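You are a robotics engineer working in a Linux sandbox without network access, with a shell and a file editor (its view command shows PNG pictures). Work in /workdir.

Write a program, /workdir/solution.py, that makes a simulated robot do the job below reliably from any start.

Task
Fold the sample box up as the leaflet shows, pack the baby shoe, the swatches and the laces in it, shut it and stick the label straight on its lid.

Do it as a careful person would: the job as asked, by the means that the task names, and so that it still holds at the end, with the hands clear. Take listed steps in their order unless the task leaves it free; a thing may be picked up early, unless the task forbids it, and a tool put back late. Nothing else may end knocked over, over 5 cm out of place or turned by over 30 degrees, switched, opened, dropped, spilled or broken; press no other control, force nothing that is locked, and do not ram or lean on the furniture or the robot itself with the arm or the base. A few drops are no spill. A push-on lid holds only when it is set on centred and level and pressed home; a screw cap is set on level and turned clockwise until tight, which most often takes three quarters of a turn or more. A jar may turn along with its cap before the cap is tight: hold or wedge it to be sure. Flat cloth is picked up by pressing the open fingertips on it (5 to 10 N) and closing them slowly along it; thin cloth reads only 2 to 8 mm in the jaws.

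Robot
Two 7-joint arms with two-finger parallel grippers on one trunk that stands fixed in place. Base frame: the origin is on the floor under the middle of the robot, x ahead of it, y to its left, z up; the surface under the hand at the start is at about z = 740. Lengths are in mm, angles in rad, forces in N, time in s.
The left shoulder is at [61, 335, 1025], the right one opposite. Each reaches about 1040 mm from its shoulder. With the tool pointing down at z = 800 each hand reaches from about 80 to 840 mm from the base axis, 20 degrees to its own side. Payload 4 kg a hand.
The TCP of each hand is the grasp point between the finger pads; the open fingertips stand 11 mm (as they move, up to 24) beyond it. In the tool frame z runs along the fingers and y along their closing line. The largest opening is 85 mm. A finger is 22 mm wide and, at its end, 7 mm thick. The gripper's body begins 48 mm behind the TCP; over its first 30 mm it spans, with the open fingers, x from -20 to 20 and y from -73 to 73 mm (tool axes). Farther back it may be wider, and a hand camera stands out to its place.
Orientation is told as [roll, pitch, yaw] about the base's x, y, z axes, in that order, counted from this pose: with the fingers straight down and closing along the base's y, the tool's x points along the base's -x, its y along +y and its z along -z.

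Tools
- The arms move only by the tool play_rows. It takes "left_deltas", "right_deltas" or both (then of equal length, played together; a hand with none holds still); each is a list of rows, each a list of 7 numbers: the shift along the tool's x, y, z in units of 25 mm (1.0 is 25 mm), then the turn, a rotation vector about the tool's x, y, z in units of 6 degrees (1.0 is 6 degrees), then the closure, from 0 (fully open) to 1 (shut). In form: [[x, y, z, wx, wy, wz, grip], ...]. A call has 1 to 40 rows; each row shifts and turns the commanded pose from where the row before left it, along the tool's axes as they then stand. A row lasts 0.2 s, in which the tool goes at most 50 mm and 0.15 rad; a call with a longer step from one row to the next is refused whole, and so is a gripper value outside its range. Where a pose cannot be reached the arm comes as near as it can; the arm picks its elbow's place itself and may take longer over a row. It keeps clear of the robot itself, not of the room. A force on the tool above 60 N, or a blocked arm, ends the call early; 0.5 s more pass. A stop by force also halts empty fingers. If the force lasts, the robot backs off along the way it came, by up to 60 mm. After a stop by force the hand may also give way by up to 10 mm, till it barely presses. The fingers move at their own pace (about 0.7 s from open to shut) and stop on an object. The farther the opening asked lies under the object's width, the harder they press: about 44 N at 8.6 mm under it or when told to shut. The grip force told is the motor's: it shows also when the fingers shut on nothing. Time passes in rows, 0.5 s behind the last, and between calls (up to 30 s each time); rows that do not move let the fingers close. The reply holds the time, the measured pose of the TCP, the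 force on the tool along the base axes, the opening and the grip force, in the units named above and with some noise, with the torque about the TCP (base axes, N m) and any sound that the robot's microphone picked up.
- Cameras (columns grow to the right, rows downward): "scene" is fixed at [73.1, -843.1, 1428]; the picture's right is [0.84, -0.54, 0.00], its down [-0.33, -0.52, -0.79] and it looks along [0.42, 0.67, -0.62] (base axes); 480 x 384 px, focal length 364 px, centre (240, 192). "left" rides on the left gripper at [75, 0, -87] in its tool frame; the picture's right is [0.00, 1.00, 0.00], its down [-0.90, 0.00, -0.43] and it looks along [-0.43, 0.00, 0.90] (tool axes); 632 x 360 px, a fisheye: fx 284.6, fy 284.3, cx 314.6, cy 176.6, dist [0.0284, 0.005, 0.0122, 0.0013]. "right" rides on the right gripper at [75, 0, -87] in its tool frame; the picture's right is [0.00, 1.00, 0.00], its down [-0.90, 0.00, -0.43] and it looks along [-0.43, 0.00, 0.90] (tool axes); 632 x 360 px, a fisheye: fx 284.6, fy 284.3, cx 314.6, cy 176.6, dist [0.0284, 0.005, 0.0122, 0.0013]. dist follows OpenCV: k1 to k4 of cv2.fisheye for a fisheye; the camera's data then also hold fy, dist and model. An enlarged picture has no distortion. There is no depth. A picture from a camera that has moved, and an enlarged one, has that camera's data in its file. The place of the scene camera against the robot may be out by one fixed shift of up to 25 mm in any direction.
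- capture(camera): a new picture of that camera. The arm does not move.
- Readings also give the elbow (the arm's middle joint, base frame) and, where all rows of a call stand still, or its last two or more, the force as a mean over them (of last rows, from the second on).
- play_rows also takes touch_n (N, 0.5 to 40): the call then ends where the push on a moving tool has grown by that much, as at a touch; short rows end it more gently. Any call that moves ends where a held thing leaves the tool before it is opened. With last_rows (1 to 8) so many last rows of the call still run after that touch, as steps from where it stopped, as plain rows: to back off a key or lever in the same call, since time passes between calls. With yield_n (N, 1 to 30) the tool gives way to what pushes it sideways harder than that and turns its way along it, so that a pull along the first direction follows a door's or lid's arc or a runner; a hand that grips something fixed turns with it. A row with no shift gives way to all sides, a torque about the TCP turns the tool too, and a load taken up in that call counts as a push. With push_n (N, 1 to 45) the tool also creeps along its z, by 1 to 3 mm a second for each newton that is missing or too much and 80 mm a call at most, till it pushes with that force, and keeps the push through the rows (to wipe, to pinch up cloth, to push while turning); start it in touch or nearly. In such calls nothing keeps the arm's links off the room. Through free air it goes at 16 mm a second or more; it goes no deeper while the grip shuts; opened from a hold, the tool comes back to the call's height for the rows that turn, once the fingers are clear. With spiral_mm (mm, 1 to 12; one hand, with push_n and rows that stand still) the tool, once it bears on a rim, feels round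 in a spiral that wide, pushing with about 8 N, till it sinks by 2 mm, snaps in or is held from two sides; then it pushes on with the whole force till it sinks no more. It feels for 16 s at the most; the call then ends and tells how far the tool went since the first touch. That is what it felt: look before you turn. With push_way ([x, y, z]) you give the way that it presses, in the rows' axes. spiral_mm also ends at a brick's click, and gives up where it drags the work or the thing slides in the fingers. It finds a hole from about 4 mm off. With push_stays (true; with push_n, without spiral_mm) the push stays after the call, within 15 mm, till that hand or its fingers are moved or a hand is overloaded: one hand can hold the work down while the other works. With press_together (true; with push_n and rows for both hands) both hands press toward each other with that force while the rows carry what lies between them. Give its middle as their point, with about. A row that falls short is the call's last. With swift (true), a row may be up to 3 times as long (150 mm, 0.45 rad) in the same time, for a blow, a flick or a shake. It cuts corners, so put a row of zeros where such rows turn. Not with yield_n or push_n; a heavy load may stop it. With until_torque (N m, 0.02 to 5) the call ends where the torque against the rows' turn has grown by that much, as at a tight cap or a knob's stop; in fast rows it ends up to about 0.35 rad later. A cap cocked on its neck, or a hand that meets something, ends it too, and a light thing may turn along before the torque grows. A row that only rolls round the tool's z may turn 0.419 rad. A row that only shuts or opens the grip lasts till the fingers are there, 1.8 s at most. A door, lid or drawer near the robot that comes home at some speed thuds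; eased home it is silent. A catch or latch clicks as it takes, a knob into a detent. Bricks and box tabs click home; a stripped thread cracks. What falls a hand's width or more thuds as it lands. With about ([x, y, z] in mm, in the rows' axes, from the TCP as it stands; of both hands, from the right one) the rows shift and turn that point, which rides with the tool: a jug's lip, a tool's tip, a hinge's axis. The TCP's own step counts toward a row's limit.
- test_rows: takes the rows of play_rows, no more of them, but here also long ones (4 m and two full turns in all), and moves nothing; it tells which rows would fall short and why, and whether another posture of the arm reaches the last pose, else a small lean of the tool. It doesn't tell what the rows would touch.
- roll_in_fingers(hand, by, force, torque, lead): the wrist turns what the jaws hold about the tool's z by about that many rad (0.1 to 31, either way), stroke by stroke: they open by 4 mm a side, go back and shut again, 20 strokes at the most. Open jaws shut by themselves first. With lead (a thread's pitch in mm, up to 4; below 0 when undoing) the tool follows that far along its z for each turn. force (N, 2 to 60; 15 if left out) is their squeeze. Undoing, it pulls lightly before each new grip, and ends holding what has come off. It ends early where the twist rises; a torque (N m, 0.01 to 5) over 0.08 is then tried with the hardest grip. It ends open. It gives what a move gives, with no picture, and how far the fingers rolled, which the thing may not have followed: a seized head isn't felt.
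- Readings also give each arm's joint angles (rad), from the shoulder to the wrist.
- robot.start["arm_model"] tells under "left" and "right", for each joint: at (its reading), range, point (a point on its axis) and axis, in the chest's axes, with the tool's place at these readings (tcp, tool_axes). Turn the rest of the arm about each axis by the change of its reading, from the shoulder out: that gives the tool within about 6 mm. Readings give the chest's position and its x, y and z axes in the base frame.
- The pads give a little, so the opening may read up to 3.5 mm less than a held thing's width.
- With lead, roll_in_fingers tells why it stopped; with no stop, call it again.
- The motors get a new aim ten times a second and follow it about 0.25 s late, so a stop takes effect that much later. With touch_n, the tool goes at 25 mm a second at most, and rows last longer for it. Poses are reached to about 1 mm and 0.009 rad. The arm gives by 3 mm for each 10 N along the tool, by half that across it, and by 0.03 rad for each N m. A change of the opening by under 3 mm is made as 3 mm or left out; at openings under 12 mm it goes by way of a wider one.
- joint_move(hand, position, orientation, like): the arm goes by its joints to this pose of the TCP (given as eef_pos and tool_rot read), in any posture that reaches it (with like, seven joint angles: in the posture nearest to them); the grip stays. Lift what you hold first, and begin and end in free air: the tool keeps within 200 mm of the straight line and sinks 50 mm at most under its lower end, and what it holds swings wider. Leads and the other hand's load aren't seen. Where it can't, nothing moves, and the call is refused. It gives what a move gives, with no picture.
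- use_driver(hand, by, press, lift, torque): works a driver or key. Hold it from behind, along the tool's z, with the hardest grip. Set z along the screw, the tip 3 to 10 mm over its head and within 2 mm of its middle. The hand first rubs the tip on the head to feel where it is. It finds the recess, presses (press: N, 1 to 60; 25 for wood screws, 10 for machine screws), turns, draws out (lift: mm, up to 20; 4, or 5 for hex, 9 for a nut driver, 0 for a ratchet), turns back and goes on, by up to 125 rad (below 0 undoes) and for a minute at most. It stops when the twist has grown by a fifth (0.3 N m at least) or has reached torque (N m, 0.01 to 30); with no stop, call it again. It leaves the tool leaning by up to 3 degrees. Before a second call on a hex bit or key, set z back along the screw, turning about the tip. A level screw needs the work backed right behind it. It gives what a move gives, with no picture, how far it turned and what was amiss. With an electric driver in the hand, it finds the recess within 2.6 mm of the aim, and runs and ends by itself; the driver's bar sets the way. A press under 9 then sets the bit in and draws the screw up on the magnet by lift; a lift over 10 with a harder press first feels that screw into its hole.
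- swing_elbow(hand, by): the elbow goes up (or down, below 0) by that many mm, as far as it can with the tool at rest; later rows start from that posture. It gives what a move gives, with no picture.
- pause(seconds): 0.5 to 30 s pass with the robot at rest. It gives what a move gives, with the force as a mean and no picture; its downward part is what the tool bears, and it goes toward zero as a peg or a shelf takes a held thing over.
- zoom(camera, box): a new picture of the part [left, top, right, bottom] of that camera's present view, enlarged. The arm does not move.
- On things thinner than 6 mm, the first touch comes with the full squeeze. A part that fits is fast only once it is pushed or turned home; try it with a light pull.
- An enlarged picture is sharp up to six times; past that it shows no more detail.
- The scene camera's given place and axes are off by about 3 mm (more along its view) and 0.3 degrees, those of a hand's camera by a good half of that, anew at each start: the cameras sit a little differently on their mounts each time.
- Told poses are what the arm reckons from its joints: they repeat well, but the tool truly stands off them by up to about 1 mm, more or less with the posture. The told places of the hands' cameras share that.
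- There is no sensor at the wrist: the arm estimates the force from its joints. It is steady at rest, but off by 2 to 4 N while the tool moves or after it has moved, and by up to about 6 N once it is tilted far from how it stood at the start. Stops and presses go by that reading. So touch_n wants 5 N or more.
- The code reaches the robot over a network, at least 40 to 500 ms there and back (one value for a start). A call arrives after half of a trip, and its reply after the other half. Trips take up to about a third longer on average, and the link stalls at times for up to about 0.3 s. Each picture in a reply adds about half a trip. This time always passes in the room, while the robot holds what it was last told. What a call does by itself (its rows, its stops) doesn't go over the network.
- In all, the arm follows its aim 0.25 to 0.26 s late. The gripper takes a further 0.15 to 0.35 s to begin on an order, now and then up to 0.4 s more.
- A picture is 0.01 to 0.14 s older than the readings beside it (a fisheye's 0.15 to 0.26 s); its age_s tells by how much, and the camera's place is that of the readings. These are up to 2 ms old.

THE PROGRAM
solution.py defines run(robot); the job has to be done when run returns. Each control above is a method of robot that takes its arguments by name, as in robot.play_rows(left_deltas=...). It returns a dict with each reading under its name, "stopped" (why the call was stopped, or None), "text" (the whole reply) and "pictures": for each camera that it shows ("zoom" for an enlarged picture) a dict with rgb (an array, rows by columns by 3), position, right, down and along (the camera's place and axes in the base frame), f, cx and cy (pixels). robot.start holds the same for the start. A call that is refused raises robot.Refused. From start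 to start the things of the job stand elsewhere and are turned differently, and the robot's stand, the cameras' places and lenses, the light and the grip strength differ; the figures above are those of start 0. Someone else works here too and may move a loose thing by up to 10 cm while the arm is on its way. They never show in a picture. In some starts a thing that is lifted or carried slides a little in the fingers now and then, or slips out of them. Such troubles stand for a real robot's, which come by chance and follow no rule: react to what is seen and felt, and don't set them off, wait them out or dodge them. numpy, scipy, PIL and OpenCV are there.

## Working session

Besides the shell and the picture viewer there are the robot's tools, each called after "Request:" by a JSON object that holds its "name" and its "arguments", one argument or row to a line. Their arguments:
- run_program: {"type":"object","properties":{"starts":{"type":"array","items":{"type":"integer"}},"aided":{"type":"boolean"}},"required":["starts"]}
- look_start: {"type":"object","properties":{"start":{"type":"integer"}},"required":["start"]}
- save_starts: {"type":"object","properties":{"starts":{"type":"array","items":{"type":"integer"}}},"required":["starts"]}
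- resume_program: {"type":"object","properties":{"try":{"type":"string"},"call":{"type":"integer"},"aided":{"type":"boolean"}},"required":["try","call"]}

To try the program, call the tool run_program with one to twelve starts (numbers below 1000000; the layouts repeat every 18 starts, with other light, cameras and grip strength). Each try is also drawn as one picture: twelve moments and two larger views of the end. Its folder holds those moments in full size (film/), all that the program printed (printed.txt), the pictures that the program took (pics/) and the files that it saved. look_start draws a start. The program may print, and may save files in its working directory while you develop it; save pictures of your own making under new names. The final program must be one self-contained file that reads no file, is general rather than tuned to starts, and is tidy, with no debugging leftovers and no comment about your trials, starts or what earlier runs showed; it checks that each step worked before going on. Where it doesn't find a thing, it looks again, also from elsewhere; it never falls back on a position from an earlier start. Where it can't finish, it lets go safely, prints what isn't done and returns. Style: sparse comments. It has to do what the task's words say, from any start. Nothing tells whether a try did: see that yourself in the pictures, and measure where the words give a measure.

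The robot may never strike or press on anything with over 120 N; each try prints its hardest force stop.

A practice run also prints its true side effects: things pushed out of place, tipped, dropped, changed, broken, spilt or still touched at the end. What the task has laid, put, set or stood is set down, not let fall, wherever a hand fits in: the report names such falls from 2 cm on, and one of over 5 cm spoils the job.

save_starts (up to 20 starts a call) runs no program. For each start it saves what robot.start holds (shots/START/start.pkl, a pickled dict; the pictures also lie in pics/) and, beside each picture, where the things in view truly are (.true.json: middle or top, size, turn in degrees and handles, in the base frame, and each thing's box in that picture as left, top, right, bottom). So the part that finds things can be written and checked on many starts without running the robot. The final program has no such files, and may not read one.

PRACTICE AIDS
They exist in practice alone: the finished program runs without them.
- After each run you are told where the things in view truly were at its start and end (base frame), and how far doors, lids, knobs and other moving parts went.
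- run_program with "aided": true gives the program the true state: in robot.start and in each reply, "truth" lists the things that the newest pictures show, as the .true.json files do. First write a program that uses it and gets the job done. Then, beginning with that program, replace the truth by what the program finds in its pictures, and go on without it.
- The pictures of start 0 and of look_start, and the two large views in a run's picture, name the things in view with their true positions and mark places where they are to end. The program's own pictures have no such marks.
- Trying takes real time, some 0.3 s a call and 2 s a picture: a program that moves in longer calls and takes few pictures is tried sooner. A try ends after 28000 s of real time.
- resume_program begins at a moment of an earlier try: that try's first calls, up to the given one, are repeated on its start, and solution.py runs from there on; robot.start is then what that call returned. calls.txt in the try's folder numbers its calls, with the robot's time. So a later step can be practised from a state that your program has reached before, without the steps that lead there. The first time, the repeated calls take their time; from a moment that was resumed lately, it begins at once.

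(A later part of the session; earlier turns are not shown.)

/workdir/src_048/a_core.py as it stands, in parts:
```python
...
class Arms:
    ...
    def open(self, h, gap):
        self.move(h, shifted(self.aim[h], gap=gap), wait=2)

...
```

View /workdir/tmp/ends108.png

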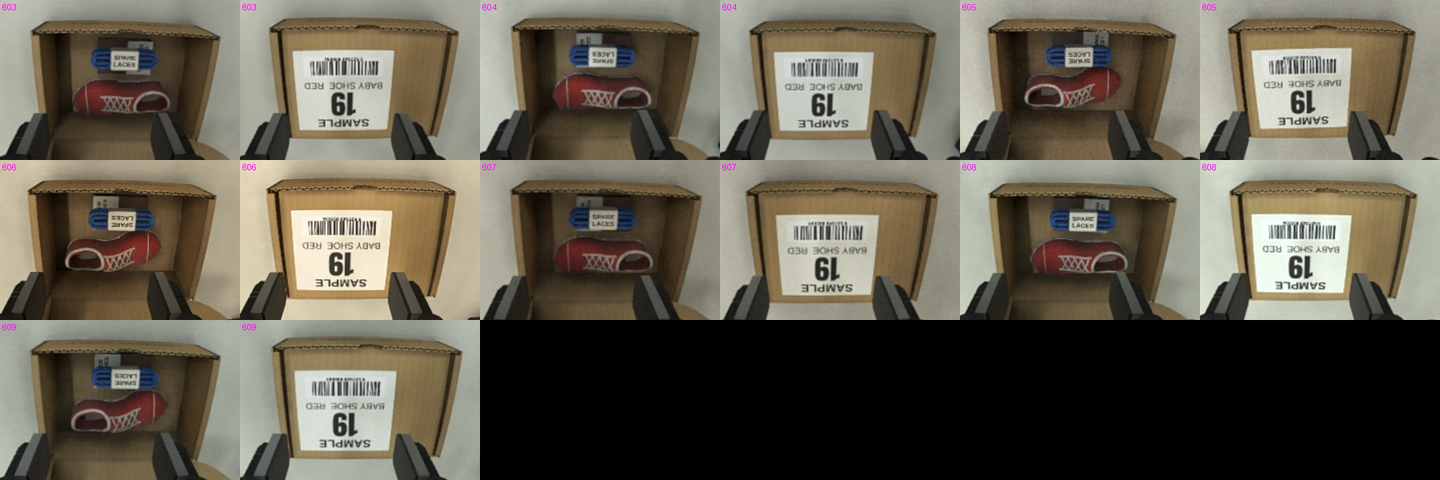

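View /workdir/tmp/b.png

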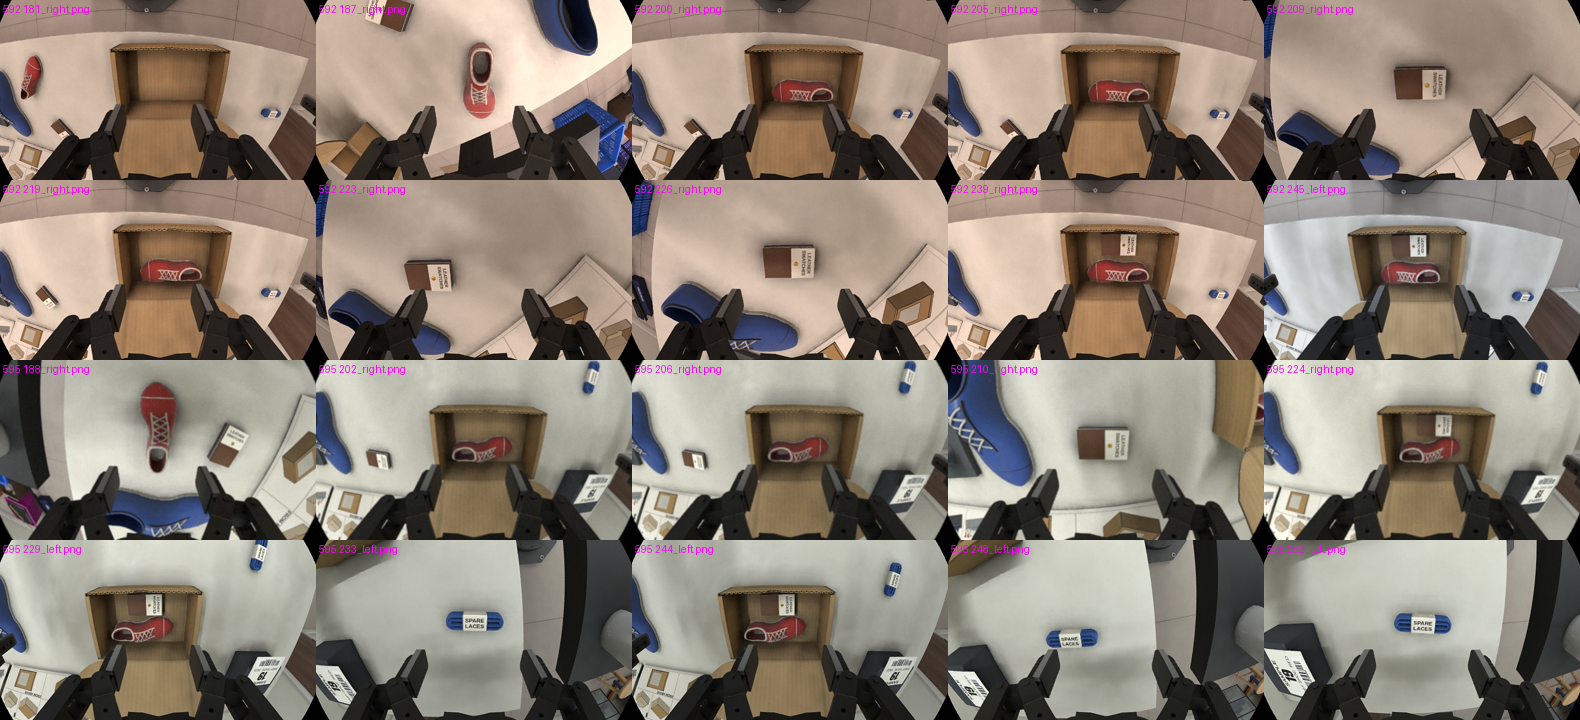

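```bash
cd /workdir && cmp solution.py runs/108_start609/solution.py && echo same; cat runs/10[78]_start*/printed.txt | wc -c; grep -n "#" solution.py | grep -v -- "-----" | cut -c1-150 | head -30; python3 - <<'E'
from PIL import Image, ImageDraw
import glob
sel=[('605',25,30),('606',19,26),('607',19,26)]
W=Image.new('RGB',(200*8,114*3))
for r,(s,a,b) in enumerate(sel):
    p=sorted(glob.glob('/workdir/runs/108_start%s/pics/*.png'%s))[a:b+1]
    for k,f in enumerate(p):
        im=Image.open(f).convert('RGB').resize((200,114),Image.LANCZOS); ImageDraw.Draw(im).text((3,3),s+' '+f.split('/')[-1][:3],fill=(255,0,255))
        W.paste(im,(200*k,114*r))
W.save('/workdir/tmp/b.png')
E
```

```text
same
0
73:# A hand pose is [x, y, z, yaw, lean_x, lean_y, gap]: the point between the fingertips, the turn about the tool's
74:# axis, the way the wrist leans from the vertical, and the opening.
583:# A shape is its edges, the colour inside and the colour outside.
593:# For each thing: its look, the turns that it may have, the grid of the search and the least score.
643:# Zones round the box (u from, u to, |v| up to) that each thing has to stay out of.
707:        # The back right of the table is left to the leaflet.
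832:    # The wall is pushed away from the place where its edge crosses the table's.
848:        # A wall that slipped off the finger looks flat, but stands too high to be peeled.
885:    # Share of the way to D, lift, pitch, front wall, back wall, lid; then the rows to get there and the rest in seconds.
996:        # The inner finger lays the wall against the ears; a firm grip would take up the push that is meant for the tabs.
1017:        # While its front wall leans outward, the box shows a little nearer than it is.
1113:# For each thing: the hand, the grip's place along the thing and its height, the opening, and the widths of a good grip.
1115:# Where each thing goes in the tray: u, the level that it rests on, the hand's yaw and its lean along u.
1385:# How far past its place the hand holds the label, how high over the lid, and how steeply.
1441:    # While its corner is held up, the label shows a little beyond the place where it will lie.
```

View /workdir/tmp/b.png

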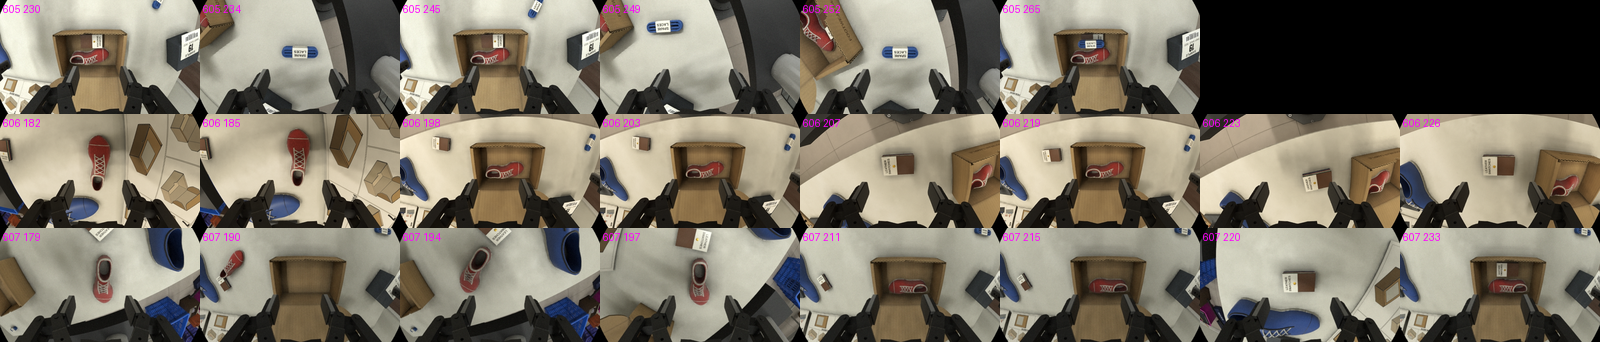

